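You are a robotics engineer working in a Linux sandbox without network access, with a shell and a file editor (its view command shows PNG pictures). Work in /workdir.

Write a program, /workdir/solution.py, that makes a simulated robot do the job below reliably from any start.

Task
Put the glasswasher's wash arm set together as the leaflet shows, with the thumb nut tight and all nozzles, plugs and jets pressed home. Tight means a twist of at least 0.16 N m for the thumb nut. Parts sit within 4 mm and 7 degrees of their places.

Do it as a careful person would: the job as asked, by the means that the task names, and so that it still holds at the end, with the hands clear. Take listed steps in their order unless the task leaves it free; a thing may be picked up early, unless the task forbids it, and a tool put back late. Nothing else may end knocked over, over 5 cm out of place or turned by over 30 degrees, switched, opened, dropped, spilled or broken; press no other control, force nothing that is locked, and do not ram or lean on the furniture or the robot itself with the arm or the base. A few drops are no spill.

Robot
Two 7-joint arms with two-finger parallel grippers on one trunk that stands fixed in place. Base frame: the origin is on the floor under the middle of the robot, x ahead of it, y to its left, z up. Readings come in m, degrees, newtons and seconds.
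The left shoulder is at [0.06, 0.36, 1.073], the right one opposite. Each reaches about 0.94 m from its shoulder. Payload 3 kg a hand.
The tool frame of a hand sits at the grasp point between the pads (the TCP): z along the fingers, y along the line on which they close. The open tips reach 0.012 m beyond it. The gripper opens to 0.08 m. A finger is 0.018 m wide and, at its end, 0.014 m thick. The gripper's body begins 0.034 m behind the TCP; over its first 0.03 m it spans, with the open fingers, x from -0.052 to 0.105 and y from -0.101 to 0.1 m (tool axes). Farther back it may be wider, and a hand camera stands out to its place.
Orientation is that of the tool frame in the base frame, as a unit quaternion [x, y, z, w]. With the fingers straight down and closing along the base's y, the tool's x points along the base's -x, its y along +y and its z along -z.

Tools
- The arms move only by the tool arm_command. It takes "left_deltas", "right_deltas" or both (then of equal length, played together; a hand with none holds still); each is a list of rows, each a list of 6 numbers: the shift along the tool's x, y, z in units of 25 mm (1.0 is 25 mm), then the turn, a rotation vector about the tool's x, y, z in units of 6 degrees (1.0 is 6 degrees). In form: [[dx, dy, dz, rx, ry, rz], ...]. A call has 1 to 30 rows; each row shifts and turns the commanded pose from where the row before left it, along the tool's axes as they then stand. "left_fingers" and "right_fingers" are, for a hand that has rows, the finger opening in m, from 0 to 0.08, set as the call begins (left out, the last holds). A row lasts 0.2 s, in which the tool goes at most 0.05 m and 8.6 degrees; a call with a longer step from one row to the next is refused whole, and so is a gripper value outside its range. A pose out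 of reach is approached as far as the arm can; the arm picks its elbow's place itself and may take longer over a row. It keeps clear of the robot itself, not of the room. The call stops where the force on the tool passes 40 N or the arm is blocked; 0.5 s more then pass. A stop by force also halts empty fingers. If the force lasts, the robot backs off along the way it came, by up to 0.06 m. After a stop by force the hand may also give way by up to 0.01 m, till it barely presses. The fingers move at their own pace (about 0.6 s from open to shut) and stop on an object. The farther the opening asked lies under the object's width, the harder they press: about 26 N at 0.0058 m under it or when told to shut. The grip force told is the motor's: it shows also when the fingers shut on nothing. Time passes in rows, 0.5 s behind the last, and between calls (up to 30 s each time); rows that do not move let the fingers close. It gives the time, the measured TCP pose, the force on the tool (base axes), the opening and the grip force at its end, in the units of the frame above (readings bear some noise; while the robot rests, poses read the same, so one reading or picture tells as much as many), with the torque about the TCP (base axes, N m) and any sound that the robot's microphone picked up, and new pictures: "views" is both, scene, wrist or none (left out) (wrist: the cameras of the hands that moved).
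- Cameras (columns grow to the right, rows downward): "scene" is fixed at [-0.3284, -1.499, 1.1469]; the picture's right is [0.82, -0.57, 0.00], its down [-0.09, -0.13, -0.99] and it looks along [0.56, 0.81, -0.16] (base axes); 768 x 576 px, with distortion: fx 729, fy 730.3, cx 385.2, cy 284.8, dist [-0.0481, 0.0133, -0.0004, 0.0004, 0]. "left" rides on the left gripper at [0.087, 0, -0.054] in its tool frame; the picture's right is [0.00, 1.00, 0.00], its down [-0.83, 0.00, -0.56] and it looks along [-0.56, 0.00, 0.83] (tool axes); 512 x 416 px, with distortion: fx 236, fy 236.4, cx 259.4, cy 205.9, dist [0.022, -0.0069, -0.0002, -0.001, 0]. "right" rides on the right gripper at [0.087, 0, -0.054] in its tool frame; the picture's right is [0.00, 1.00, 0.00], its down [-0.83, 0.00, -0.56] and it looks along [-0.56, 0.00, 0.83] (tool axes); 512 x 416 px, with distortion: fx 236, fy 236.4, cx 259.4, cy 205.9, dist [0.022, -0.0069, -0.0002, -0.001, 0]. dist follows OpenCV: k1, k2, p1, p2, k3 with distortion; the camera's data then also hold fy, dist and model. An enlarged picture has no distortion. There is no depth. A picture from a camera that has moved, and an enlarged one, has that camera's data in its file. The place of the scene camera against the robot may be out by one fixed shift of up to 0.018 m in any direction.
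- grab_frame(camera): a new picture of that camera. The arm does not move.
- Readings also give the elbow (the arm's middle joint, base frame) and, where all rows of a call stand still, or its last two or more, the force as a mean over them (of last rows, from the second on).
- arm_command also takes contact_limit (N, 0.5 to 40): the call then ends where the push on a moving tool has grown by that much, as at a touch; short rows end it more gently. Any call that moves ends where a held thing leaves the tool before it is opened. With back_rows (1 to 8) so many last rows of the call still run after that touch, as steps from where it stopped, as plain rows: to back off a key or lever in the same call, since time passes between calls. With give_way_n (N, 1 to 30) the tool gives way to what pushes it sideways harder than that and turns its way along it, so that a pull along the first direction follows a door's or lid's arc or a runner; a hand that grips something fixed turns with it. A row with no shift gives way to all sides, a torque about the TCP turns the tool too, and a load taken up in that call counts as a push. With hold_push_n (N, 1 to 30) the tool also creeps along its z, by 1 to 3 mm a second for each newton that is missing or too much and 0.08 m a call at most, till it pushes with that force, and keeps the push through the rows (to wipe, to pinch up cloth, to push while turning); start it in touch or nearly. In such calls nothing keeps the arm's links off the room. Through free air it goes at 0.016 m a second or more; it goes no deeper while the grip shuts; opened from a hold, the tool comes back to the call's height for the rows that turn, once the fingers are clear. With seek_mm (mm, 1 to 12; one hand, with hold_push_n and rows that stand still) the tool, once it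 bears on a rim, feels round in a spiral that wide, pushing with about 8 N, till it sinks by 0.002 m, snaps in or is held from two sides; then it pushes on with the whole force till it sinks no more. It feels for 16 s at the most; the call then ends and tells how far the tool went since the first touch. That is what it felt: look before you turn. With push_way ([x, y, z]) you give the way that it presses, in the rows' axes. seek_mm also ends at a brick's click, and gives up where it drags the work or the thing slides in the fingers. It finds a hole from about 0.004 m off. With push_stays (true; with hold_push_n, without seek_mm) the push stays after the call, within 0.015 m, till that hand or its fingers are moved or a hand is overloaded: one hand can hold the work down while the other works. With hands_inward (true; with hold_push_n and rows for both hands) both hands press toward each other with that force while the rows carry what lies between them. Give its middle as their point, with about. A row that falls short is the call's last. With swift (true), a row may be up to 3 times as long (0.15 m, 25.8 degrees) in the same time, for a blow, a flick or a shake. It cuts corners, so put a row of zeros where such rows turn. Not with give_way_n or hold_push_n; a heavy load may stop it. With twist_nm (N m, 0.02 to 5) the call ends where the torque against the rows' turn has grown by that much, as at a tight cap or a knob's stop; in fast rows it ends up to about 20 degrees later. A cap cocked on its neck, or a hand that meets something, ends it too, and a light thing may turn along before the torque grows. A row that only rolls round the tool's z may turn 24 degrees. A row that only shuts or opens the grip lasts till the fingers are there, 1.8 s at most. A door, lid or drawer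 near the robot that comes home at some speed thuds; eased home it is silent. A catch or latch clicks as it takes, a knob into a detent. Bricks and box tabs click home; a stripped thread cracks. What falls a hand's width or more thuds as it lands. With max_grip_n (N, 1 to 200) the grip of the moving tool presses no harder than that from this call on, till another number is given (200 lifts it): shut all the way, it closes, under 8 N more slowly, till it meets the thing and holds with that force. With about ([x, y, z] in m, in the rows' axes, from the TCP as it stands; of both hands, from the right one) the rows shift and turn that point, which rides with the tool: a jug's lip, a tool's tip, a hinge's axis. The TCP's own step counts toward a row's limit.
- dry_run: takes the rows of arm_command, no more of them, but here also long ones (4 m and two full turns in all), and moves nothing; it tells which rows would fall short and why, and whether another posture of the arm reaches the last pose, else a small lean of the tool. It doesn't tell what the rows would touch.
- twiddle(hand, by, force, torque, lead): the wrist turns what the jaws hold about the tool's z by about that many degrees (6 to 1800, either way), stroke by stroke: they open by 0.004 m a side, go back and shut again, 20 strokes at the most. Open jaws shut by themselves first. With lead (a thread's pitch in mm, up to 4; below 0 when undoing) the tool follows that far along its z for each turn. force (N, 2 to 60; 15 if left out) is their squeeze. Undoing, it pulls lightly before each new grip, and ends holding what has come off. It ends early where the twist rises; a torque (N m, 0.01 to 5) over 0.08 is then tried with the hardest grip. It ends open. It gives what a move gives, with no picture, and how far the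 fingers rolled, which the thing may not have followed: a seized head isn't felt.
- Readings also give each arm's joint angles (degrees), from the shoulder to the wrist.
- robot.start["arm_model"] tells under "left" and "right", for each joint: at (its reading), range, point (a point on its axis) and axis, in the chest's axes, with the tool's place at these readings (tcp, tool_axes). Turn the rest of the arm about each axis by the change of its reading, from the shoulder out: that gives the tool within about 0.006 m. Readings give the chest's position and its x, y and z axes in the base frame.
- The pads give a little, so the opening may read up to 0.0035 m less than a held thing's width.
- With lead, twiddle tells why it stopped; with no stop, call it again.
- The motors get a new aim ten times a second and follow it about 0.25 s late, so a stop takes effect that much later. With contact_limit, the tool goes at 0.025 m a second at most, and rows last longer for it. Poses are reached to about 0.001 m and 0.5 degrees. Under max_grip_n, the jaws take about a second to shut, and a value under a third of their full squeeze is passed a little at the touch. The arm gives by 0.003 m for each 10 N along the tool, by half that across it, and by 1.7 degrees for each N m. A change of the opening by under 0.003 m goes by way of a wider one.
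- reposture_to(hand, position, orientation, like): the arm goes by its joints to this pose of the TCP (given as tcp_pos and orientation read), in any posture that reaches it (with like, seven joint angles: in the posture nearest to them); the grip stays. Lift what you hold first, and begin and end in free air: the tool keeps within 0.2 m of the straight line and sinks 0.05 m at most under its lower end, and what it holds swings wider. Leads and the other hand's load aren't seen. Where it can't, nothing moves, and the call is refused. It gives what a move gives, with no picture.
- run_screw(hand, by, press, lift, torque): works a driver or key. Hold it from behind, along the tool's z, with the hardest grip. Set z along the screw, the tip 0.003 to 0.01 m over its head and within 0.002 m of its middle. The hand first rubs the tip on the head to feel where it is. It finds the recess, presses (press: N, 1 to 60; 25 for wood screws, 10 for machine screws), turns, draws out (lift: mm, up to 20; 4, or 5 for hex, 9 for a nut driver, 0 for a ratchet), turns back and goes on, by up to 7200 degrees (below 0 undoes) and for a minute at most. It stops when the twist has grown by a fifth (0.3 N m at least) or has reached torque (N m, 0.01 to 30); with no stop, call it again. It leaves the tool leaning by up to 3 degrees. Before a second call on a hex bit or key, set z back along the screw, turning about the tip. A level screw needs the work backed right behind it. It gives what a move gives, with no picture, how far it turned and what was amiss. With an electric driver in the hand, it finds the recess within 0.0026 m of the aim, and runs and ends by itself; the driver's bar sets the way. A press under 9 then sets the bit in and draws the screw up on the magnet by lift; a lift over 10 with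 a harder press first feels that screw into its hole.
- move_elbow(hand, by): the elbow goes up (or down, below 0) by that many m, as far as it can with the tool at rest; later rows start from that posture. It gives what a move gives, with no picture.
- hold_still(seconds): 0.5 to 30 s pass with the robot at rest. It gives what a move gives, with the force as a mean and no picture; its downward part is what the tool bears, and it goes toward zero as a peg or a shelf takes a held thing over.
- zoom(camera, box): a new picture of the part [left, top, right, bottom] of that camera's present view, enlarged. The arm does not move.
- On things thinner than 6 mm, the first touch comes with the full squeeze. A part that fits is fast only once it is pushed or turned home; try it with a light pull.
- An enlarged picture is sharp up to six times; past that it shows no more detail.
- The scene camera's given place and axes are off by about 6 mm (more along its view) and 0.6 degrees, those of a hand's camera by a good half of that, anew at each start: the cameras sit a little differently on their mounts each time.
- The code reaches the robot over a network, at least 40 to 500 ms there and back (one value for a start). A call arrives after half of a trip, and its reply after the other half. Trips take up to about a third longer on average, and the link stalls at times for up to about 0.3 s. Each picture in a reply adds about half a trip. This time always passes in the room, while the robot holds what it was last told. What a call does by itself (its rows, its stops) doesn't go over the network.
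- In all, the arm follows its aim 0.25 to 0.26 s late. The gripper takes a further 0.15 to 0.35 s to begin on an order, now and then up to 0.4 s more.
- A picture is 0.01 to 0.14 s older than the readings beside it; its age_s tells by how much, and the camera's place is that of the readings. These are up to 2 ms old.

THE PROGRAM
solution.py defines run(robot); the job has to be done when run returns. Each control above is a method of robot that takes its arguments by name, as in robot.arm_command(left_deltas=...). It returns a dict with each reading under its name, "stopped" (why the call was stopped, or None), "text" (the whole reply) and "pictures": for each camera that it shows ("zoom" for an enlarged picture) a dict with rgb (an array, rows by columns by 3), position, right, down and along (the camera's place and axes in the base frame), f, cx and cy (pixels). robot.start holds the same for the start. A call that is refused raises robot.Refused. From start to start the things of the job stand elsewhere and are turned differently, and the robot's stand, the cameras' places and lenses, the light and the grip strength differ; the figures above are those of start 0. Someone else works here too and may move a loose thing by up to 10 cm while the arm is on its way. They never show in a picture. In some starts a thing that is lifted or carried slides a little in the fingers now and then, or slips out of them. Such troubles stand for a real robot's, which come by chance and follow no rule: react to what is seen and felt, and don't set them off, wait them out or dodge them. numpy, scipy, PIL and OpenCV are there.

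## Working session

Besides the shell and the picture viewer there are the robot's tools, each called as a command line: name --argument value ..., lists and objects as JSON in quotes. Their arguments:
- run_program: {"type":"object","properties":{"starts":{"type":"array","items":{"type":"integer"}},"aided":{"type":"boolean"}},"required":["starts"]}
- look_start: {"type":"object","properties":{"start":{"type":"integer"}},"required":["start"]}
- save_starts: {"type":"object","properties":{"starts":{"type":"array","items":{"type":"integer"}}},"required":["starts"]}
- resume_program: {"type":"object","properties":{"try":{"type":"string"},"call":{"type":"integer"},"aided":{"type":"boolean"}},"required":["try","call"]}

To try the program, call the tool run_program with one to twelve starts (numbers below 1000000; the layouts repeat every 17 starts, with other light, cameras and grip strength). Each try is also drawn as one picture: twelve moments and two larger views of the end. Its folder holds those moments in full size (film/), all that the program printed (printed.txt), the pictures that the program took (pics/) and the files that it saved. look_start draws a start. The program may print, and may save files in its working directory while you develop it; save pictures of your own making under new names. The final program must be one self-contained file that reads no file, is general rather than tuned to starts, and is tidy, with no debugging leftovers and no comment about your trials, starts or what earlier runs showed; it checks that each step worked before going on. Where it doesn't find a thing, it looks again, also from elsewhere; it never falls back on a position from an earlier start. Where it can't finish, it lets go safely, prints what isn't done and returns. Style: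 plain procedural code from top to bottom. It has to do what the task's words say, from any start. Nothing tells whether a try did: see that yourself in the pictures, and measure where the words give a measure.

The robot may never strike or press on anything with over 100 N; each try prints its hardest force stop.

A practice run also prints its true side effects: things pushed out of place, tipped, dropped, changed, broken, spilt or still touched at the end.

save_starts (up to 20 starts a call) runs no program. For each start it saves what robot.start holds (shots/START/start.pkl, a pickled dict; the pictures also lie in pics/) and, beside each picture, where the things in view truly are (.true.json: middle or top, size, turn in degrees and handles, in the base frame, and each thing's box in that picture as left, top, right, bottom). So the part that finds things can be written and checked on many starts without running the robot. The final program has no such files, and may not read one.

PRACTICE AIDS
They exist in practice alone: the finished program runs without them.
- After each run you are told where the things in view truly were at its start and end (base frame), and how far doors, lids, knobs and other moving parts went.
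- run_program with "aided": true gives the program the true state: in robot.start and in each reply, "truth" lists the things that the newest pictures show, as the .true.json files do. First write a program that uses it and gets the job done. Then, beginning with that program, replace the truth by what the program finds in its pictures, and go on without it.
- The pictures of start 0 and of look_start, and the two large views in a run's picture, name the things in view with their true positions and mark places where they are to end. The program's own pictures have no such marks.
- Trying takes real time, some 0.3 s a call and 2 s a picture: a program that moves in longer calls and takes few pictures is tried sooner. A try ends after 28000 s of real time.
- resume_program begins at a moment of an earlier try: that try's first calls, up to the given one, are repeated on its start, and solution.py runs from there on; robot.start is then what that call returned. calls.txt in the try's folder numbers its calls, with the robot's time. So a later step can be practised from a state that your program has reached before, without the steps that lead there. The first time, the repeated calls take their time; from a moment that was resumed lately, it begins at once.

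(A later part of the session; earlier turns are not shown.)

```bash
cd /workdir; cat src/35_* src/50_*
```

```text
# ---------------------------------------------------------------- the shapes of things (mm)

def make_shape(profile=(), rims=(), lines=(), boxes=(), holes=()):
    """A shape in its own frame: z is up and the origin is in the middle of its underside.

    profile: (radius, z) of a turned body; boxes: (low corner, high corner); holes: (x, radius, floor z).
    Its visible edges are the profile's outline, rims (x, radius, z) and lines (one end, other end).
    """
    parts = {"profile": profile, "rims": rims, "lines": lines, "boxes": boxes, "holes": holes}
    return {name: np.array(value, float) * MM for name, value in parts.items()}


def on_both_fingers(points, width):
    one = np.array(points) + [0, width / 2 / MM, 0]
    return np.concatenate([one, one * [1, -1, 1]])


def finger_blocks(width):
    """Boxes round the two fingers (tool frame) when they are this far apart."""
    blocks = [[(-9.5, -1, -7.5), (9.5, 15, 12)], [(-10.5, 8, -15), (10.5, 21, -7)], [(-11, 11, -34), (11, 27, -15)]]
    return np.sort(on_both_fingers(blocks, width), axis=1)


def fingers_shape(width):
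    """The two fingers, with the edges of theirs that the hand's camera sees."""
    edges = [[(6.50, -1.26, 10.59), (6.51, 8.06, 10.84)], [(9.11, 9.41, 6.17), (9.11, 9.47, -6.02)],
             [(8.55, 8.00, -6.87), (-8.55, 7.99, -6.90)], [(-9.30, 7.59, -6.10), (-9.30, 0.50, -5.91)],
             [(-8.86, 0.22, -5.83), (-8.64, 0.05, -0.27)], [(-8.92, 8.41, -7.32), (-10.05, 16.38, -21.19)],
             [(9.05, 16.10, -7.34), (10.42, 23.65, -20.71)]]
    return make_shape(lines=on_both_fingers(edges, width), boxes=finger_blocks(width))


def turned_shape(profile, rims, bore=None):
    return make_shape(profile, [(0, radius, z) for radius, z in rims], holes=[(0, bore, -1)] if bore else ())


def peg_shape(stem, shoulder, head, crown, height, dot=None):
    """A head on a stem, given by their radii and the heights where the head begins and ends."""
    profile = [(stem - 1.2, 0), (stem, 1.2), (stem, shoulder), (head, shoulder + 0.01), (head, height - 3), (crown, height)]
    return turned_shape(profile, profile[:2] + profile[3:] + ([(dot, height)] if dot else []))


def bar_shape(length, width, height, holes, saddle=False):
    """An arm along x. Its holes are (distance from the middle, radius) on either side of the bore."""
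    low, high = (-length / 2, -width / 2, 0), (length / 2, width / 2, height)
    corners = [np.where(choice, high, low) for choice in itertools.product((0, 1), repeat=3)]
    lines = [(corners[i], corners[i + k]) for i in range(8) for k in (1, 2, 4) if not i & k]
    boxes = [(low, high)]
    for side in (-1, 1) if saddle else ():
        cheek = [(11.7 * side, 16.01), (11.7 * side, 22.7), (15.8 * side, 27.2), (16.4 * side, 27.2), (16.4 * side, 16.01)]
        lines += [((x, -12, z), (x, 12, z)) for x, z in cheek[:2] + cheek[3:]]
        lines += [((a[0], y, a[1]), (b[0], y, b[1])) for y in (-12, 12) for a, b in zip(cheek, cheek[1:])]
        boxes += [np.sort([(inner * side, -12, 16), (16.4 * side, 12, top)], axis=0) for inner, top in ((11.7, 22.7), (14.8, 25.8))]
    holes = [(0, 7.4, -1)] + [(side * x, radius, 4) for side in (-1, 1) for x, radius in holes]
    return make_shape(rims=[(x, radius, height) for x, radius, _ in holes], lines=lines, boxes=boxes, holes=holes)


SPINDLE = [(7, 34.01), (7, 79), (5.7, 81), (3.7, 81.01), (3.7, 92.6), (2.95, 94)]
SHAPES = {
    "hub": turned_shape([(78, 0), (78, 3), (71.5, 12), (20.3, 12.01), (20.3, 30), (18, 34), *SPINDLE],
                        [(78, 3), (71.5, 12), (20.3, 12.02), (18, 34), (7, 34.02), (5.7, 81), (2.95, 94)]),
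    "spindle": turned_shape(SPINDLE, [(5.7, 81), (2.95, 94)]),
    "strainer": turned_shape([(28.8, 0), (28.8, 20)], [(28.8, 0), (28.8, 20), (22.7, 20)], 20.6),
    "ring": turned_shape([(14.9, 0), (14.9, 8)], [(14.9, 0), (14.9, 8), (7.45, 7)], 7.45),
    "wash arm": bar_shape(292, 32, 16, [(40, 4.7), (69, 4.7), (98, 4.7), (130, 7.15)], saddle=True),
    "rinse arm": bar_shape(244, 21.6, 14, [(58, 3.8), (108, 3.8)]),
    "nut": turned_shape([(10.8, 0), (10.8, 16), (16.6, 16.01), (16.6, 25.8), (14.5, 28)],
                        [(10.8, 0), (16.6, 16.02), (16.6, 25.8), (14.5, 28)]),
    "nozzle": peg_shape(4.5, 10, 7.5, 5.7, 25, 2.95),
    "plug": peg_shape(6.9, 10, 11, 9.4, 23),
    "jet": peg_shape(3.5, 9, 6.1, 4.1, 23, 1.15),
}
COUNTS = {"hub": 1, "wash arm": 1, "rinse arm": 1, "strainer": 1, "nozzle": 6, "plug": 2, "jet": 4, "nut": 1, "ring": 2}
PEGS = ("nozzle", "plug", "jet")
ARMS = ("wash arm", "rinse arm")

# The leaflet: what goes on the spindle, with the height of its seat, and then which holes of which arm the pegs take.
STACK = (("strainer", 12), ("ring", 34), ("wash arm", 42), ("rinse arm", 58), ("ring", 72), ("nut", 81))
HOLES = {"nozzle": ("wash arm", (40, 69, 98)), "plug": ("wash arm", (130,)), "jet": ("rinse arm", (58, 108))}
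BOSS_SHOULDER = 30 * MM
SPINDLE_SHOULDER = 79 * MM
SPINDLE_TOP = 94 * MM
# How far a mounted arm tilts under a light push.
ARM_PLAY = 3.1


# ---------------------------------------------------------------- keeping clear of things

# The palm, the box on its back, the camera's strut, the camera, the flange and the wrist (tool frame).
HAND_BODY = np.array([[(-20, -101, -105), (20, 101, -34)], [(-52, -18, -80), (-20, 18, -43)],
                      [(20, -8, -100), (75, 8, -60)], [(72, -15, -82), (105, 15, -46)],
                      [(-52, -98, -150), (52, 98, -100)], [(-66, -66, -280), (66, 66, -150)]]) * MM
TRAY_HALF = np.array([165, 135]) * MM
TRAY_FLOOR = 4 * MM
TRAY_RIM = 11 * MM
TRAY = make_shape(lines=[*[((-150, y, 11), (150, y, 11)) for y in (-135, 135)],
                         *[((x, -120, 11), (x, 120, 11)) for x in (-165, 165)]])


def box_skin(low, high, spacing=5 * MM):
    """Points on the faces of a box."""
    counts = np.ceil((np.subtract(high, low)) / spacing).astype(int) + 1
    grid = np.stack(np.meshgrid(*map(np.linspace, low, high, counts)), axis=-1).reshape(-1, 3)
    return grid[(np.isclose(grid, low) | np.isclose(grid, high)).any(axis=1)]


def circle(radius, z, spacing=4 * MM):
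    angles = np.linspace(0, 2 * np.pi, int(2 * np.pi * radius / spacing) + 4, endpoint=False)
    return np.column_stack([radius * np.cos(angles), radius * np.sin(angles), np.full(len(angles), z)])


def skin(kind):
    """Points on the surface of a part, in its own frame."""
    shape = SHAPES[kind]
    if "skin" not in shape:
        points = [box_skin(low, high, 6 * MM) for low, high in shape["boxes"]]
        for a, b in zip(shape["profile"], shape["profile"][1:]):
            points += [circle(*ring) for ring in np.linspace(b, a, int(np.linalg.norm(b - a) / (7 * MM)) + 1, False)]
        shape["skin"] = np.vstack(points + [circle(*ring) for ring in shape["profile"][:1]])
    return shape["skin"]


def bounds(kind):
    return np.array([skin(kind).min(axis=0), skin(kind).max(axis=0)])


def width_of(kind):
    return 2 * bounds(kind)[1, 1]


def section_of(kind):
    """An arm's width and height, without its saddle."""
    return SHAPES[kind]["boxes"][0, 1, 1:] * [2, 1]


def stem_of(kind):
    return SHAPES[kind]["profile"][2, 1]


def middle_of(thing):
    return apply(thing["place"], bounds(thing["kind"]).mean(axis=0))


def top_of(thing):
    """The point over a thing's middle that is as high as the thing."""
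    return np.array([*middle_of(thing)[:2], apply(thing["place"], skin(thing["kind"]))[:, 2].max()])


def furnish(trays):
    """Notes the table's height and the leaflet, which stands behind the two trays."""
    table = np.mean([tray[2, 3] for tray in trays.values()])
    trays = {side: pose([*tray[:2, 3], table], tray[:3, :3]) for side, tray in trays.items()}
    across = trays["left"][:3, 3] - trays["right"][:3, 3]
    station = pose(trays["right"][:3, 3] + across / 2, turn(UP, bearing(across) - 90))
    sheet = box_skin((0, -0.213, 0), (0, 0.213, 0.305), 0.012) @ turn([0, 1, 0], 30).T
    foot = box_skin((0, -0.213, 6 * MM), (0.19, 0.213, 6 * MM), 0.012)
    bench.update(station=station, table=table, leaflet=apply(station, np.vstack([sheet, foot]) + [TRAY_HALF[0], 0, 0]))
    note_trays(trays)


def note_trays(trays):
    """Notes where the trays are, with their rims, ribs and sockets."""
    rim = box_skin((*-TRAY_HALF, 0), (*TRAY_HALF, 4 * MM), 4 * MM)
    rim = rim[(np.abs(rim[:, :2]) > TRAY_HALF - 6 * MM).any(axis=1) & (rim[:, 2] > 0)] + [0, 0, 8 * MM]
    ribs = [box_skin(np.array([x - 4, near, 12]) * MM, np.array([x + 4, far, 12]) * MM)
            for x in (-85, 85) for near, far in ((-8, 31), (59, 109))]
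    sockets = [circle((11 if abs(x + y) == 180 else 8.5) * MM, 16 * MM) + np.array([x, y, 0]) * MM
               for x in (-105, -35, 35, 105) for y in (-75, 0, 75)]
    bench["trays"] = trays
    bench["fixed"] = np.vstack([apply(trays["left"], np.vstack([rim, *ribs])),
                                apply(trays["right"], np.vstack([rim, *sockets])), bench["leaflet"]])


def floor_at(points):
    """The height of the table, the tray or the hub's foot under these points."""
    height = np.zeros(np.shape(points)[:-1])
    for tray in bench["trays"].values():
        height[(np.abs(apply(inverse(tray), points)[..., :2]) < TRAY_HALF).all(axis=-1)] = TRAY_FLOOR
    for hub in things_of("hub"):
        height[np.linalg.norm(apply(inverse(hub["place"]), points)[..., :2], axis=-1) < 73 * MM] = 12 * MM
    return bench["table"] + height


def things_of(kind):
    return [thing for thing in bench["things"] if thing["kind"] == kind]


def put_at(thing, place):
    """Notes a thing's new place. What is mounted on it goes along."""
    change = place @ inverse(thing["place"])
    thing["place"] = place
    for other in bench["things"]:
        if other.get("on") is thing:
            put_at(other, change @ other["place"])


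def loose(kind):
    return [thing for thing in things_of(kind) if not thing.get("on") and not thing.get("held")]


def mounted(kind):
    return [thing for thing in things_of(kind) if thing.get("on")]


def load_of(hand):
    return next((thing for thing in bench["things"] if thing.get("held") == hand), None)


def standing(but=None):
    """All things that are not in a hand."""
    return [thing for thing in bench["things"] if thing is not but and not thing.get("held")]


def forget(thing):
    bench["things"] = [other for other in bench["things"] if other is not thing]


def lose(thing, hand):
    """Gives up a thing that this hand does not find where it should be, so that the next survey looks for it."""
    forget(thing)
    fail_at(hand, tcp(hand), f"the {thing['kind']} is not where it was")


def check_hold(hand):
    """Gives up a load that is no longer between the fingers."""
    thing = load_of(hand)
    if thing and opening(hand) < 0.6 * thing["grip"]:
        forget(thing)
        raise Trouble(f"the {thing['kind']} has slipped out of the fingers")


def obstacles(but=None):
    """Points on everything that stands on the table."""
    return np.vstack([bench["fixed"]] + [apply(thing["place"], skin(thing["kind"])) for thing in standing(but)])


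def gap(boxes, place, points, enough=0.03):
    """The least distance from the points to boxes that stand at this place, or enough if it is more."""
    local = apply(inverse(place), points)
    near = ((local > boxes[:, 0].min(axis=0) - enough) & (local < boxes[:, 1].max(axis=0) + enough)).all(axis=1)
    beyond = np.maximum(boxes[:, 0] - local[near, None], local[near, None] - boxes[:, 1])
    distances = np.linalg.norm(np.maximum(beyond, 0), axis=-1) + np.minimum(beyond.max(axis=-1), 0)
    return distances.min(initial=enough)


def corners_of(boxes):
    return np.vstack([np.where(choice, boxes[:, 1], boxes[:, 0]) for choice in itertools.product((0, 1), repeat=3)])


def floor_gap(tool, boxes):
    corners = apply(tool, corners_of(boxes))
    return (corners[:, 2] - floor_at(corners)).min()


def off_floor(tool, width):
    """This tool pose, raised as far as the hand needs to clear the floor."""
    lowest = min(floor_gap(tool, HAND_BODY) - 2 * MM, floor_gap(tool, finger_blocks(width)[[0, 3]] * MM) - 0.5 * MM)
    return shifted(tool, max(-lowest, 0) * UP)


def clearances(tool, width, points, load=None):
    """How near the hand's body comes to these points or the table, and how near the fingers and their load come."""
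    body = min(floor_gap(tool, HAND_BODY), gap(HAND_BODY, tool, points))
    fingers = gap(finger_blocks(width) * MM, tool, points)
    if load:
        fingers = min(fingers, gap(bounds(load["kind"])[None], tool @ load["in hand"], points))
    return body, fingers


def twist(hand, tool):
    """How far the arm's last joint is from the middle of its range at this pose."""
    return heading(hand, tool) - bearing(tool[:3, 3] - shoulder(hand)) + 45 * SIDE[hand]


def strain(hand, tool):
    """A cost for how awkward this pose is for the arm. It is infinite out of reach."""
    turned, length, bend = abs(twist(hand, tool)) / 150, stretch(hand, tool), wrist_bend(hand, tool)
    if turned > 1 or not 0.19 < length < 0.715 or bend < -24:
        return np.inf
    across = -SIDE[hand] * tool[1, 3]
    excess = np.maximum([(length - 0.66) / 0.04, (length - 0.7) / 0.005, (0.3 - length) / 0.06,
                         (across - 0.1) / 0.1, (-8 - bend) / 10], 0)
    failures = sum(distance(tool, other) < 0.07 and np.trace(tool[:3, :3].T @ other[:3, :3]) > 2.8
                   for other in rig["failed"][hand])
    return 0.5 * turned ** 2 + turned ** 6 + excess @ excess + 5 * failures


def crowding(room, wanted):
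    """A cost for having only this much room. It is infinite where things touch."""
    return np.inf if room < 0.5 * MM else 8 * (max(wanted - room, 0) / wanted) ** 3


def effort(hand, tool, width, points, bound=np.inf, load=None):
    """A cost for coming down to this pose from above. The reckoning ends once it passes the bound."""
    cost = strain(hand, tool)
    for lift, share in ((0, 1), (0.025, 0.2), (0.06, 0.2)):
        if cost >= bound:
            return np.inf
        body, fingers = clearances(shifted(tool, lift * UP), width, points, load)
        cost += share * (crowding(body, 12 * MM) + crowding(fingers, 5 * MM))
    return cost


def easiest(hand, tools, width, points, bound=np.inf):
    """The tool pose of the least effort among these, as (effort, pose)."""
    best = (np.inf, None)
    for tool in sorted(tools, key=lambda tool: strain(hand, tool)):
        best = min(best, (effort(hand, tool, width, points, min(best[0], bound)), tool), key=first)
    return best


def spare_reach(hand, tool):
    """How far this pose is within the arm's reach. Below zero it is outside."""
    length = stretch(hand, tool)
    return min(0.717 - length, length - 0.18, (wrist_bend(hand, tool) + 28) * MM)


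def room_round(tool, width, points, load):
    """The least room that a hand and its load have at this pose."""
    under = floor_gap(tool @ load["in hand"], bounds(load["kind"])[None]) if load else np.inf
    return min(under, *clearances(tool, width, points, load))


def ways_between(hand, start, goal):
    """Ways from start to goal, the shortest first: up and over, perhaps round the front or with the hand upright."""
    front, heights = bench["station"][0, 3] + 0.03, np.arange(0, 0.25, 0.03)
    leaning = min(start[:3, 2] @ -UP, goal[:3, 2] @ -UP) < 0.97
    ways = []
    for rise, fall, round_front, righted in itertools.product(heights, heights, (0, 1), range(1 + leaning)):
        ends = [shifted(start, rise * UP), shifted(goal, fall * UP)]
        middle = [pose(p[:3, 3], hand_rotation(heading(hand, p))) if righted else p for p in ends]
        middle = [shifted(p, [min(front - p[0, 3], 0) * round_front, 0, 0]) for p in middle]
        way = [start, ends[0], *middle, ends[1], goal]
        length = sum(map(distance, way, way[1:])) + 0.5 * (rise + fall) + 0.2 * righted
        ways.append((length, [b for a, b in zip(way, way[1:]) if not np.allclose(a, b)] or [goal]))
    return [way for _, way in sorted(ways, key=first)]


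def route(hand, goal, width):
    """The shortest way to the goal that is in reach and keeps clear of everything, as a list of poses."""
    start, points, load = rig["aim"][hand], obstacles(), load_of(hand)
    wanted = min(0.022, *(room_round(end, width, points, load) - 1 * MM for end in (start, goal)))
    best, most = None, -np.inf
    for way in ways_between(hand, start, goal):
        spare = 0
        for step in path(hand, start, way, 0.025, 10)[1:]:
            near_end = min(distance(step, start), distance(step, goal)) < 0.05
            room = room_round(step, width, points, load) - (wanted if near_end else 0.022)
            spare = min(spare, room, spare_reach(hand, step) / 3)
            if spare <= most:
                break
        if spare > most:
            best, most = way, spare
        if most >= 0:
            break
    return best


def parking_pose(hand):
    return pose([0.33, 0.47 * SIDE[hand], bench["table"] + 0.33], hand_rotation())


def unwind(hand):
    """Gives the arm a plain posture again, well away from the bench. A cramped arm may need more room for that."""
    for ahead, aside, up in ((0, 0, 0), (0.17, -0.05, 0.09), (0.12, 0.12, 0.14)):
        place = shifted(parking_pose(hand), [ahead, aside * SIDE[hand], up])
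        move(hand, *route(hand, place, opening(hand)), rest=1)
        try:
            call("reposture_to", hand=hand, position=[float(v) for v in place[:3, 3]],
                 orientation=[0.0, 1.0, 0.0, 0.0], like=[0, -36, 0, 150, 0, 65, 0])
            break
        except rig["robot"].Refused as refusal:
            print(f"The {hand} arm keeps its posture here: {refusal}.")
    rig["aim"][hand] = tcp(hand)


def go(hand, goal, fingers=None):
    """Takes the hand through free air to the goal. An arm that has wound itself up is unwound first."""
    stopped = None
    for _ in range(2):
        if stopped or np.abs(rig["reading"][hand + "_joint angles"][0:3:2]).max() > 110:
            unwind(hand)
        stopped = move(hand, *route(hand, goal, max(opening(hand), fingers or 0)), rest=1, fingers=fingers)
        check_hold(hand)
        if stopped != "out of reach":
            break
    if stopped:
        fail_at(hand, goal, f"the {hand} hand was stopped on its way ({stopped})")


def park(hand):
    if distance(rig["aim"][hand], parking_pose(hand)) > 0.02:
        go(hand, parking_pose(hand))


def travel(hand, goal, fingers=None):
    park(OTHER[hand])
    go(hand, goal, fingers)
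```

```bash
cd /workdir; cat src/30_* src/40_*; cat dev/devlog.py
```

```text
# ---------------------------------------------------------------- cameras

def given_pose(picture):
    axes = np.column_stack([picture["right"], picture["down"], picture["along"]])
    return pose(picture["position"], Rotation.from_matrix(axes).as_matrix())


def view_of(hand, picture):
    """A picture with its camera's corrected pose, the pose of the hand, and the fingers and the load in front of it."""
    given = given_pose(picture)
    tool, load = given @ inverse(rig["mount"][hand]), load_of(hand)
    in_front = [(fingers_shape(opening(hand)), tool)]
    if load:
        in_front.append((SHAPES[load["kind"]], tool @ load["in hand"]))
    rgb = np.ascontiguousarray(picture["rgb"])
    f, middle = picture["f"], np.array([picture["cx"], picture["cy"]])
    if "dist" in picture:
        lens = np.array([[f, 0, middle[0]], [0, picture["fy"], middle[1]], [0, 0, 1]])
        plain = np.array([[f, 0, middle[0]], [0, f, middle[1]], [0, 0, 1]])
        rgb = cv2.undistort(rgb, lens, np.array(picture["dist"], float), None, plain)
    return {"hand": hand, "rgb": rgb, "f": f, "middle": middle, "camera": given @ rig["correction"][hand],
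            "tool": tool, "in front": in_front}


def camera_at(hand, tool):
    return tool @ rig["mount"][hand] @ rig["correction"][hand]


def project(view, points):
    local = apply(inverse(view["camera"]), points)
    return local[..., :2] / np.maximum(local[..., 2:], 0.01) * view["f"] + view["middle"]


def rays(view, pixels):
    flat = (np.asarray(pixels, float) - view["middle"]) / view["f"]
    return np.concatenate([flat, np.ones_like(flat[..., :1])], axis=-1) @ view["camera"][:3, :3].T


def at_height(view, pixels, z):
    origin, ray = view["camera"][:3, 3], rays(view, pixels)
    return origin + ray * ((z - origin[2]) / np.minimum(ray[..., 2:], -1e-3))


def look(hand, points, margin=0.01):
    """An enlarged picture that takes in these points and a margin round them."""
    lens = rig["lens"][hand]
    size = np.array(lens["rgb"].shape[1::-1], float)
    local = apply(inverse(camera_at(hand, tcp(hand))), np.reshape(points, (-1, 3)))
    depth = np.maximum(local[:, 2:], 0.03)
    pixels = local[:, :2] / depth * lens["f"] + [lens["cx"], lens["cy"]]
    spare = margin / depth * lens["f"]
    low = np.clip((pixels - spare).min(axis=0), 0, size)
    high = np.clip((pixels + spare).max(axis=0), 0, size)
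    half = size * np.clip(((high - low) / size).max(), 1 / 6, 1) / 2
    middle = np.clip((low + high) / 2, half, size - half)
    box = [int(round(v)) for v in (*(middle - half), *(middle + half))]
    return view_of(hand, call("zoom", camera=hand, box=box)["pictures"]["zoom"])


def look_over(hand):
    """The part of the camera's field that the fingers leave free, pieced together from enlargements."""
    lens = rig["lens"][hand]
    height, width = lens["rgb"].shape[:2]
    across, down = int(0.42 * width), int(0.42 * height)
    tiles = []
    for left, top in itertools.product((width // 2 - across + 2, width // 2 - 2), (0, down - 4)):
        box = [left, top, left + across, top + down]
        tiles.append(view_of(hand, call("zoom", camera=hand, box=box)["pictures"]["zoom"]))
    whole = dict(tiles[0], rgb=np.zeros((int(1.95 * height), int(1.96 * width), 3), np.float32))
    for tile in tiles:
        scale = whole["f"] / tile["f"]
        placing = np.column_stack([scale * np.eye(2), whole["middle"] - scale * tile["middle"]])
        size = whole["rgb"].shape[1::-1]
        piece = cv2.warpAffine(tile["rgb"], placing, size, borderMode=cv2.BORDER_REPLICATE).astype(np.float32)
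        covered = cv2.warpAffine(np.ones(tile["rgb"].shape[:2], np.uint8), placing, size, flags=cv2.INTER_NEAREST) > 0
        shared = covered & (whole["rgb"].min(axis=-1) > 10)
        gain = np.median(whole["rgb"][shared] / (piece[shared] + 0.5)) if shared.any() else 1
        whole["rgb"][covered] = gain * piece[covered]
    return dict(whole, rgb=np.uint8(whole["rgb"].round().clip(0, 255)))


def look_wide(hand):
    return view_of(hand, call("grab_frame", camera=hand)["pictures"][hand])


def calibrate(hand):
    """Finds the camera's colour cast, and how it really sits on the hand from the way it sees the open fingers."""
    lens = rig["lens"][hand] = call("grab_frame", camera=hand)["pictures"][hand]
    mount = rig["mount"][hand] = inverse(tcp(hand)) @ given_pose(lens)
    rig["correction"][hand] = np.eye(4)
    colours = np.float32(lens["rgb"]).reshape(-1, 3)
    greys = colours[(colours.max(axis=1) < 250) & (colours.min(axis=1) > np.maximum(0.7 * colours.max(axis=1), 40))]
    rig["white"][hand] = np.median(greys.mean(axis=1, keepdims=True) / greys, axis=0)
    fingers = dict(fingers_shape(opening(hand)), boxes=[])
    views = []
    for edges in np.split(fingers["lines"], 2):
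        view = look(hand, apply(tcp(hand), edges), 10 * MM)
        views.append({"rgb": view["rgb"], "f": view["f"], "middle": view["middle"], "camera": mount, "in front": []})
    seen, support = fit(fingers, np.eye(4), views, (9, 9, 16), 0.5, mount[:3, :3])
    rig["correction"][hand] = inverse(seen @ mount) @ mount
    return support > 0.6


# ---------------------------------------------------------------- fitting a shape to the edges in pictures

FAINT = 0.005


def inside(shape, points, skin=0.0):
    """Which of these points, given in the shape's own frame, lie deeper than skin in its material."""
    x, y, z = np.moveaxis(points, -1, 0)
    result = np.zeros(x.shape, bool)
    if len(shape["profile"]):
        radii, heights = shape["profile"].T
        result |= np.hypot(x, y) < np.interp(z, heights, radii, left=0, right=0) - skin
    for low, high in shape["boxes"]:
        result |= ((points > low + skin) & (points < high - skin)).all(axis=-1)
    for along, radius, floor in shape["holes"]:
        result &= (np.hypot(x - along, y) > radius + skin) | (z < floor)
    return result


def outline(shape, eye, spacing):
    """Points and directions along a shape's edges as seen from the eye, in the shape's own frame."""
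    lines = list(shape["lines"])
    for (r0, z0), (r1, z1) in zip(shape["profile"], shape["profile"][1:]):
        if z1 - z0 > 1.5 * MM:
            cosine = (r0 + (eye[2] - z0) * (r1 - r0) / (z1 - z0)) / max(np.hypot(*eye[:2]), 1e-6)
            for side in (-1, 1) if abs(cosine) < 1 else ():
                way = level(bearing(eye) + side * np.degrees(np.arccos(cosine)))
                lines.append((r0 * way + z0 * UP, r1 * way + z1 * UP))
    points, ways = [], []
    for a, b in lines:
        count = int(np.clip(np.linalg.norm(b - a) / spacing, 2, 60))
        points.append(a + (np.arange(count)[:, None] + 0.5) / count * (b - a))
        ways.append(np.tile(unit(b - a), (count, 1)))
    for along, radius, z in shape["rims"]:
        count = int(np.clip(2 * np.pi * radius / spacing, 12, 120))
        angles = np.arange(count) * 2 * np.pi / count
        cos, sin = np.cos(angles), np.sin(angles)
        points.append(np.column_stack([along + radius * cos, radius * sin, np.full(count, z)]))
        ways.append(np.column_stack([-sin, cos, np.zeros(count)]))
    return np.vstack(points), np.vstack(ways)


def visible_edges(shape, place, view, blockers=()):
    """The points of a shape's edges that a view shows (base frame), with their normals in the picture."""
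    eye = apply(inverse(place), view["camera"][:3, 3])
    points, ways = outline(shape, eye, 6 * np.linalg.norm(eye) / view["f"])
    ranges = np.linalg.norm(eye - points, axis=1, keepdims=True)
    steps = np.concatenate([[0.4, 0.8, 1.4, 2, 3], np.arange(4.5, 120, 3)])[:, None, None] * MM
    sight = points + (eye - points) * np.minimum(steps / ranges, 1)
    shown = ~inside(shape, sight, 0.05 * MM).any(axis=0)
    for other, other_place in blockers:
        shown &= ~inside(other, apply(inverse(other_place) @ place, sight)).any(axis=0)
    sight = eye + (points - eye) * np.minimum(np.arange(0.06, 0.17, 0.002)[:, None, None], ranges - 0.4 * MM) / ranges
    for other, other_place in view["in front"]:
        if other is not shape:
            shown &= ~inside(other, apply(inverse(other_place) @ place, sight)).any(axis=0)
    pixels = project(view, apply(place, points))
    shown &= ((pixels > 3) & (pixels < np.array(view["rgb"].shape[1::-1]) - 4)).all(axis=1)
    along = project(view, apply(place, points + 0.1 * MM * ways)) - pixels
    normals = along[:, ::-1] * [1, -1] / np.maximum(np.linalg.norm(along, axis=1, keepdims=True), 1e-9)
    return apply(place, points[shown]), normals[shown]


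def sample(image, pixels):
    """Bilinear samples at an array (rows, columns, 2) of pixels."""
    return cv2.remap(image, pixels.astype(np.float32), None, cv2.INTER_LINEAR).reshape(*pixels.shape[:2], -1)


def smooth(view):
    if "smooth" not in view:
        view["smooth"] = cv2.GaussianBlur(view["rgb"].astype(np.float32), (0, 0), 0.9)
    return view["smooth"]


def edge_field(image):
    """The thin edges of an image as vectors at twice their angle, of a length up to one."""
    gx, gy = (cv2.Sobel(image, cv2.CV_32F, *order, scale=1 / 8) for order in ((1, 0), (0, 1)))
    cos, sin = (gx * gx - gy * gy).mean(axis=-1), 2 * (gx * gy).mean(axis=-1)
    power = np.hypot(cos, sin) + 1e-9
    angle = np.arctan2(sin, cos) / 2
    grid = np.dstack(np.meshgrid(np.arange(image.shape[1]), np.arange(image.shape[0])))
    step = np.dstack([np.cos(angle), np.sin(angle)])
    ridge = (power >= sample(power, grid + step)[..., 0]) & (power > sample(power, grid - step)[..., 0])
    faint = (FAINT * (image.mean(axis=-1) + 40)) ** 2
    return np.dstack([cos, sin]) * (ridge * power / (power ** 2 + faint ** 2))[..., None]


def blurred_edges(view, blur):
    if "edges" not in view:
        view["edges"] = edge_field(view.get("tinted", smooth(view)))
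    return cv2.GaussianBlur(view["edges"], (0, 0), blur) * np.float32(2.5 * blur)


def pixel_rates(view, points, pivot, axes):
    """How the points' pixels move with shifts along the axes (m) and turns about them (degrees)."""
    motions = [np.broadcast_to(axis, points.shape) for axis in axes.T]
    motions += [np.cross(axis, points - pivot) * np.pi / 180 for axis in axes.T]
    here = project(view, points)
    return np.stack([(project(view, points + 1e-5 * m) - here) / 1e-5 for m in motions], axis=-1)


def nudged(place, change, axes):
    rotation = Rotation.from_rotvec(axes @ change[3:], degrees=True).as_matrix()
    return pose(place[:3, 3] + axes @ change[:3], rotation @ place[:3, :3])


def search(shape, place, views, spread, axes, blockers):
    """The best of many random poses within the spread, narrowed down over a few rounds."""
    parts = []
    for view in views:
        points, normals = visible_edges(shape, place, view, blockers)
        if len(points):
            every = len(points) // 150 + 1
            points, (nx, ny) = points[::every], normals[::every].T
            rates = pixel_rates(view, points, place[:3, 3], axes) * spread
            parts.append((view, project(view, points), rates, np.column_stack([nx * nx - ny * ny, 2 * nx * ny])))
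    if not parts:
        return place
    sway = np.mean([np.sqrt((rates ** 2).mean(axis=(0, 1))) for _, _, rates, _ in parts], axis=0)
    random = np.random.default_rng(0)
    changes = random.uniform(-1, 1, (2000, 6))
    blur = 1.5
    while np.prod(np.maximum(sway / blur, 1)) > 600:
        blur *= 1.2
    while True:
        scores = 0
        for view, pixels, rates, doubled in parts:
            moved = pixels + np.einsum("pij,nj->npi", rates, changes)
            scores = scores + (sample(blurred_edges(view, blur), moved) * doubled).sum(axis=(1, 2))
        best = changes[np.argsort(-scores)[:25]]
        if blur <= 1.5:
            return nudged(place, best[0] * spread, axes)
        jitter = random.normal(size=(30, 25, 6)) * np.minimum(0.6 * blur / np.maximum(sway, 1e-9), 0.3)
        changes = np.clip(np.vstack([best, (best + jitter).reshape(-1, 6)]), -1, 1)
        blur /= 1.6


def edges_near(view, pixels, normals, reach):
    """Offsets (pixels) and strengths (0 to 1) of the edges that cross each point's normal."""
    steps = np.arange(-reach - 2, reach + 3)
    across = pixels[:, None] + steps[None, :, None] * normals[:, None]
    along = (normals[:, ::-1] * [1, -1])[:, None]
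    profile = sum(sample(smooth(view), across + shift * along) for shift in (-2, 0, 2)) / 3
    slope = np.sqrt(((profile[:, 2:] - profile[:, :-2]) ** 2).mean(axis=-1)) / 2
    before, here, after = slope[:, :-2], slope[:, 1:-1], slope[:, 2:]
    peak = (here > before) & (here >= after)
    offsets = steps[2:-2] + np.where(peak, (after - before) / np.maximum(4 * here - 2 * before - 2 * after, 1e-6), 0)
    faint = FAINT * (profile[:, 2:-2].mean(axis=-1) + 40)
    return offsets, peak * here ** 4 / (here ** 4 + faint ** 4) * (here / slope.max(axis=1, keepdims=True).clip(1e-6)) ** 0.5


def refine(shape, place, views, spread, axes, blockers, anchor):
    """Draws the shape's edges onto the nearest edges in the views. Also gives the share that found one."""
    support = 0.0
    for width in (3.0, 2.0, 1.4, 1.0):
        found = []
        for view in views:
            points, normals = visible_edges(shape, place, view, blockers)
            if len(points):
                rates = np.einsum("pi,pij->pj", normals, pixel_rates(view, points, place[:3, 3], axes))
                found.append((rates * spread, *edges_near(view, project(view, points), normals, int(3 * width) + 1)))
        if sum(len(part[0]) for part in found) < 12:
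            return place, 0.0
        rates, offsets, strengths = (np.concatenate(part) for part in zip(*found))
        drift = np.concatenate([axes.T @ (place[:3, 3] - anchor[:3, 3]),
                                axes.T @ rotation_vector(place[:3, :3] @ anchor[:3, :3].T)]) / spread
        change = np.zeros(6)
        for _ in range(6):
            match = strengths * np.exp(-0.5 * ((offsets - (rates @ change)[:, None]) / width) ** 2)
            shares = match / (match.sum(axis=1, keepdims=True) + 0.1) / (3 * width) ** 2
            change = np.linalg.solve(rates.T * shares.sum(axis=1) @ rates + 4 * np.eye(6),
                                     rates.T @ (shares * offsets).sum(axis=1) - 4 * drift)
        place = nudged(place, change * spread, axes)
        support = (strengths * (np.abs(offsets - (rates @ change)[:, None]) < 1.5)).max(axis=1).mean()
    return place, float(support)


def fit(shape, place, views, shift, tilt, axes=np.eye(3), blockers=()):
    """The pose near place at which the shape best fits the views, and how well it does (0 to 1).

    shift (mm) and tilt (degrees) say how far it may be off along and about each of the axes.
    """
    spread = np.maximum(np.concatenate([np.broadcast_to(shift, 3) * MM, np.broadcast_to(tilt, 3)]), 1e-6)
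    rough = search(shape, place, views, spread, axes, blockers)
    return refine(shape, rough, views, spread, axes, blockers, place)


# ---- dev logging
import pickle as _pk, time as _tm, sys as _sy, traceback as _tb
_LOG=open('log.txt','w'); _REC=open('rec.pkl','wb'); _N=[0]; _V=[0]; _DEPTH=[0]; _TRUTH=[None]
def _fmt(x):
    if isinstance(x,dict) and 'kind' in x: return f"<{x['kind']} {np.round(x['place'][:3,3]*1000,1).tolist()}>"
    if isinstance(x,np.ndarray) and x.shape==(4,4): return f"P{np.round(x[:3,3]*1000,1).tolist()}z{np.round(x[:3,2],3).tolist()}y{bearing(x[:3,0]):.1f}"
    if isinstance(x,np.ndarray): return str(np.round(x,4).tolist()) if x.size<10 else f'arr{x.shape}'
    if isinstance(x,(float,np.floating)): return str(round(float(x),4))
    if isinstance(x,dict): return f"v{x.get('id','?')}"
    if isinstance(x,(list,tuple)): return '('+', '.join(map(_fmt,x[:6]))+')'
    return str(x)
def dbg(*a): print(' '*_DEPTH[0]+' '.join(map(_fmt,a)),file=_LOG,flush=True)
def _rec(**k): _pk.dump(dict(k,n=_N[0]),_REC); _REC.flush()
_call=call; _CAP=1400; _OVER=[]; _WALL={}; _T0=_tm.time()
class _Stop(Exception): pass
def call(control,**a):
    if _N[0]>_CAP and not _OVER: _OVER.append(1); raise _Stop()
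    w0=_tm.time()
    try: r=_call(control,**a)
    except Exception as e:
        dbg('REFUSED',control,e); raise
    _N[0]+=1; _WALL[control]=_WALL.get(control,np.zeros(2))+[1,_tm.time()-w0]
    if r.get('truth'): _TRUTH[0]=r['truth']
    if control in('zoom','grab_frame'): return r
    extra=[l for l in r['text'].split('\n') if not l.startswith(('left_','right_','chest','time_s','left joints','right joints'))]
    hs=[h for h in HANDS if h+'_deltas' in a or a.get('hand')==h] or HANDS
    o=' '.join(f"{k.replace('left_','').replace('right_','').replace('deltas','n')}={len(v) if k.endswith('deltas') else _fmt(v)}" for k,v in a.items())
    s=f"#{_N[0]} t={r.get('time_s')} {control.replace('arm_command','')} {o} "
    if control!='dry_run':
      for h in hs: s+=f"| {h[0]} p{np.round(np.array(r[h+'_tcp_pos'])*1000,1).tolist()} F{r[h+'_ft_force']} T{r[h+'_torque']} w{r[h+'_grip_width']*1000:.1f} g{r[h+'_finger_force']} q{[round(x) for x in r[h+'_joint angles']]}"
    dbg(s, r.get('stopped') or '', *extra)
    return r
def _keep_view(v):
    if 'id' not in v:
        _V[0]+=1; v['id']=_V[0]
        meta={k:x for k,x in v.items() if k not in('rgb','smooth','edges','hsv','in front')}
        meta['opening']=opening(v['hand']); meta['load']=[(next(k for k in SHAPES if SHAPES[k] is b),q) for b,q in v['in front'][1:]]
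        _rec(what='view',view=meta,truth=_TRUTH[0],jpg=cv2.imencode('.jpg',np.clip(v['rgb'],0,255).astype('u1'),[1,96,cv2.IMWRITE_JPEG_SAMPLING_FACTOR,cv2.IMWRITE_JPEG_SAMPLING_FACTOR_444])[1])
    return v
def _wrap_view(f):
    def g(*a,**k): return _keep_view(f(*a,**k))
    return g
look=_wrap_view(look); look_over=_wrap_view(look_over); look_wide=_wrap_view(look_wide)
_fit=fit
def fit(shape,place,views,shift,tilt,axes=np.eye(3),blockers=()):
    p,s=_fit(shape,place,views,shift,tilt,axes,blockers)
    kind=next((k for k in SHAPES if SHAPES[k] is shape),'other'); who=_sy._getframe(1).f_code.co_name
    if who.startswith('<'): who=_sy._getframe(2).f_code.co_name
    ids=[v.get('id') for v in views]
    _rec(what='fit',kind=kind,who=who,start=place,place=p,support=s,ids=ids,shift=shift,tilt=tilt,axes=axes,blockers=[(next((k for k in SHAPES if SHAPES[k] is b),None),q) for b,q in blockers])
    if not _QUIET[0]:
        t=''
        if _TRUTH[0] and kind!='other':
            m=middle_of(dict(kind=kind,place=p)); c=[x for x in _TRUTH[0] if _NAMES.get(x['name'])==kind and 'centre' in x]
            if c:
                e=min((m-x['centre'] for x in c),key=np.linalg.norm)*1000
                t=f"err{np.round(e,1).tolist()}" if np.linalg.norm(e)<30 else 'err?'
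        dbg(f"fit {who} {kind} v{ids} s={s:.2f} d{np.round((p-place)[:3,3]*1000,1).tolist()} r{np.round(rotation_vector(p[:3,:3]@place[:3,:3].T),1).tolist()} {t}")
    return p,s
_NAMES={'spindle hub':'hub','intake strainer':'strainer','bearing ring':'ring','wash arm':'wash arm','rinse arm':'rinse arm','thumb nut':'nut','wash nozzle':'nozzle','flushing plug':'plug','rinse jet':'jet'}
_QUIET=[0]; _TR=[]; _SAME=4
def _state(tag): _rec(what='state',tag=tag,bench={k:v for k,v in bench.items() if k not in('fixed','leaflet')},rig={k:v for k,v in rig.items() if k not in('robot','reading','lens')},reading={k:v for k,v in rig['reading'].items() if k!='pictures'})
def _trace(name,quiet=False,state=False):
    f=globals()[name]
    def g(*a,**k):
        if state: _state(name)
        if not quiet: dbg('>',name,*a)
        _DEPTH[0]+=1; _QUIET[0]+=quiet; t=_tm.process_time()
        try: r=f(*a,**k)
        except Trouble as e:
            if not hasattr(e,'seen'):
                e.seen=1; dbg('!! TROUBLE',name,e); _TR.append((str(e),sum(bool(t.get('home')) for t in bench['things'])))
                if _SAME and _TR.count(_TR[-1])>=_SAME and not _OVER: _OVER.append(1); raise _Stop()
            raise
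        finally: _DEPTH[0]-=1; _QUIET[0]-=quiet
        if r is not None or quiet: dbg('<',name,r if name not in('views_from_above',) else '',f'{_tm.process_time()-t:.1f}s')
        if name=='recognise':
            for th in bench['things']: dbg('  ',th,th['place'][:3,2],'on' if th.get('on') else '')
        return r
    globals()[name]=g
for _n in 'calibrate survey feel_table feel_height measure_hub examine inspect_side take put_down withdraw spin_arms slide_on start_nut tighten_nut insert press_home peg_over_hole press_in stands_in_hole let_go follow_tray height_over_seat add_part ease_over work_past unwind drag dip_in went_in'.split():
    if _n in globals(): _trace(_n,state=_n in('put_down','insert','take','press_home','examine','slide_on','height_over_seat','stands_in_hole','measure_hub','start_nut','topple','spin_arms'))
for _n in 'recognise best_spin best_resting_place'.split(): _trace(_n,quiet=True,state=True)
_run=run
def run(robot):
    try: _run(robot)
    except _Stop: print('dev cap reached')
    except BaseException:
        dbg(_tb.format_exc()); raise
    finally:
        _state('end'); dbg('calls',_N[0],'views',_V[0],'cpu',_tm.process_time(),'wall',_tm.time()-_T0,'rss',__import__('resource').getrusage(0).ru_maxrss//1000,str({k:np.round(v).tolist() for k,v in _WALL.items()}))
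```

```bash
cd /workdir; cat dev/lv.sh; for d in runs/016_* runs/017_* runs/018_*; do n=$(grep -n -m1 "passed its limit" $d/log.txt | cut -d: -f1); [ -n "$n" ] && echo $d $n; done
```

```text
#!/bin/bash
# lv.sh RUN START from to : compact log lines
sed -n "$3,$4p" /workdir/runs/$1_start$2/log.txt | sed -E 's/stops so far.*//; s/stopped in row ([0-9]+) \([a-z]+ hand\): the force on the tool changed.*/TOUCH\1/; s/stopped in row ([0-9]+) \([a-z]+ hand\): the force on the tool passed.*/FORCE\1/; s/ T\[[^]]*\]//; s/push_way=\([^)]*\)//; s/contact_limit/cl/; s/ t=[0-9.]+ //; s/, /,/g; s/-0\.0([],])/0\1/g' | ( [ -n "$5" ] && cat || sed -E 's/ q\[[^]]*\]//' ) | cut -c1-190
runs/016_start21 641
runs/016_start33 708
runs/017_start37 280
runs/018_start62 850
```

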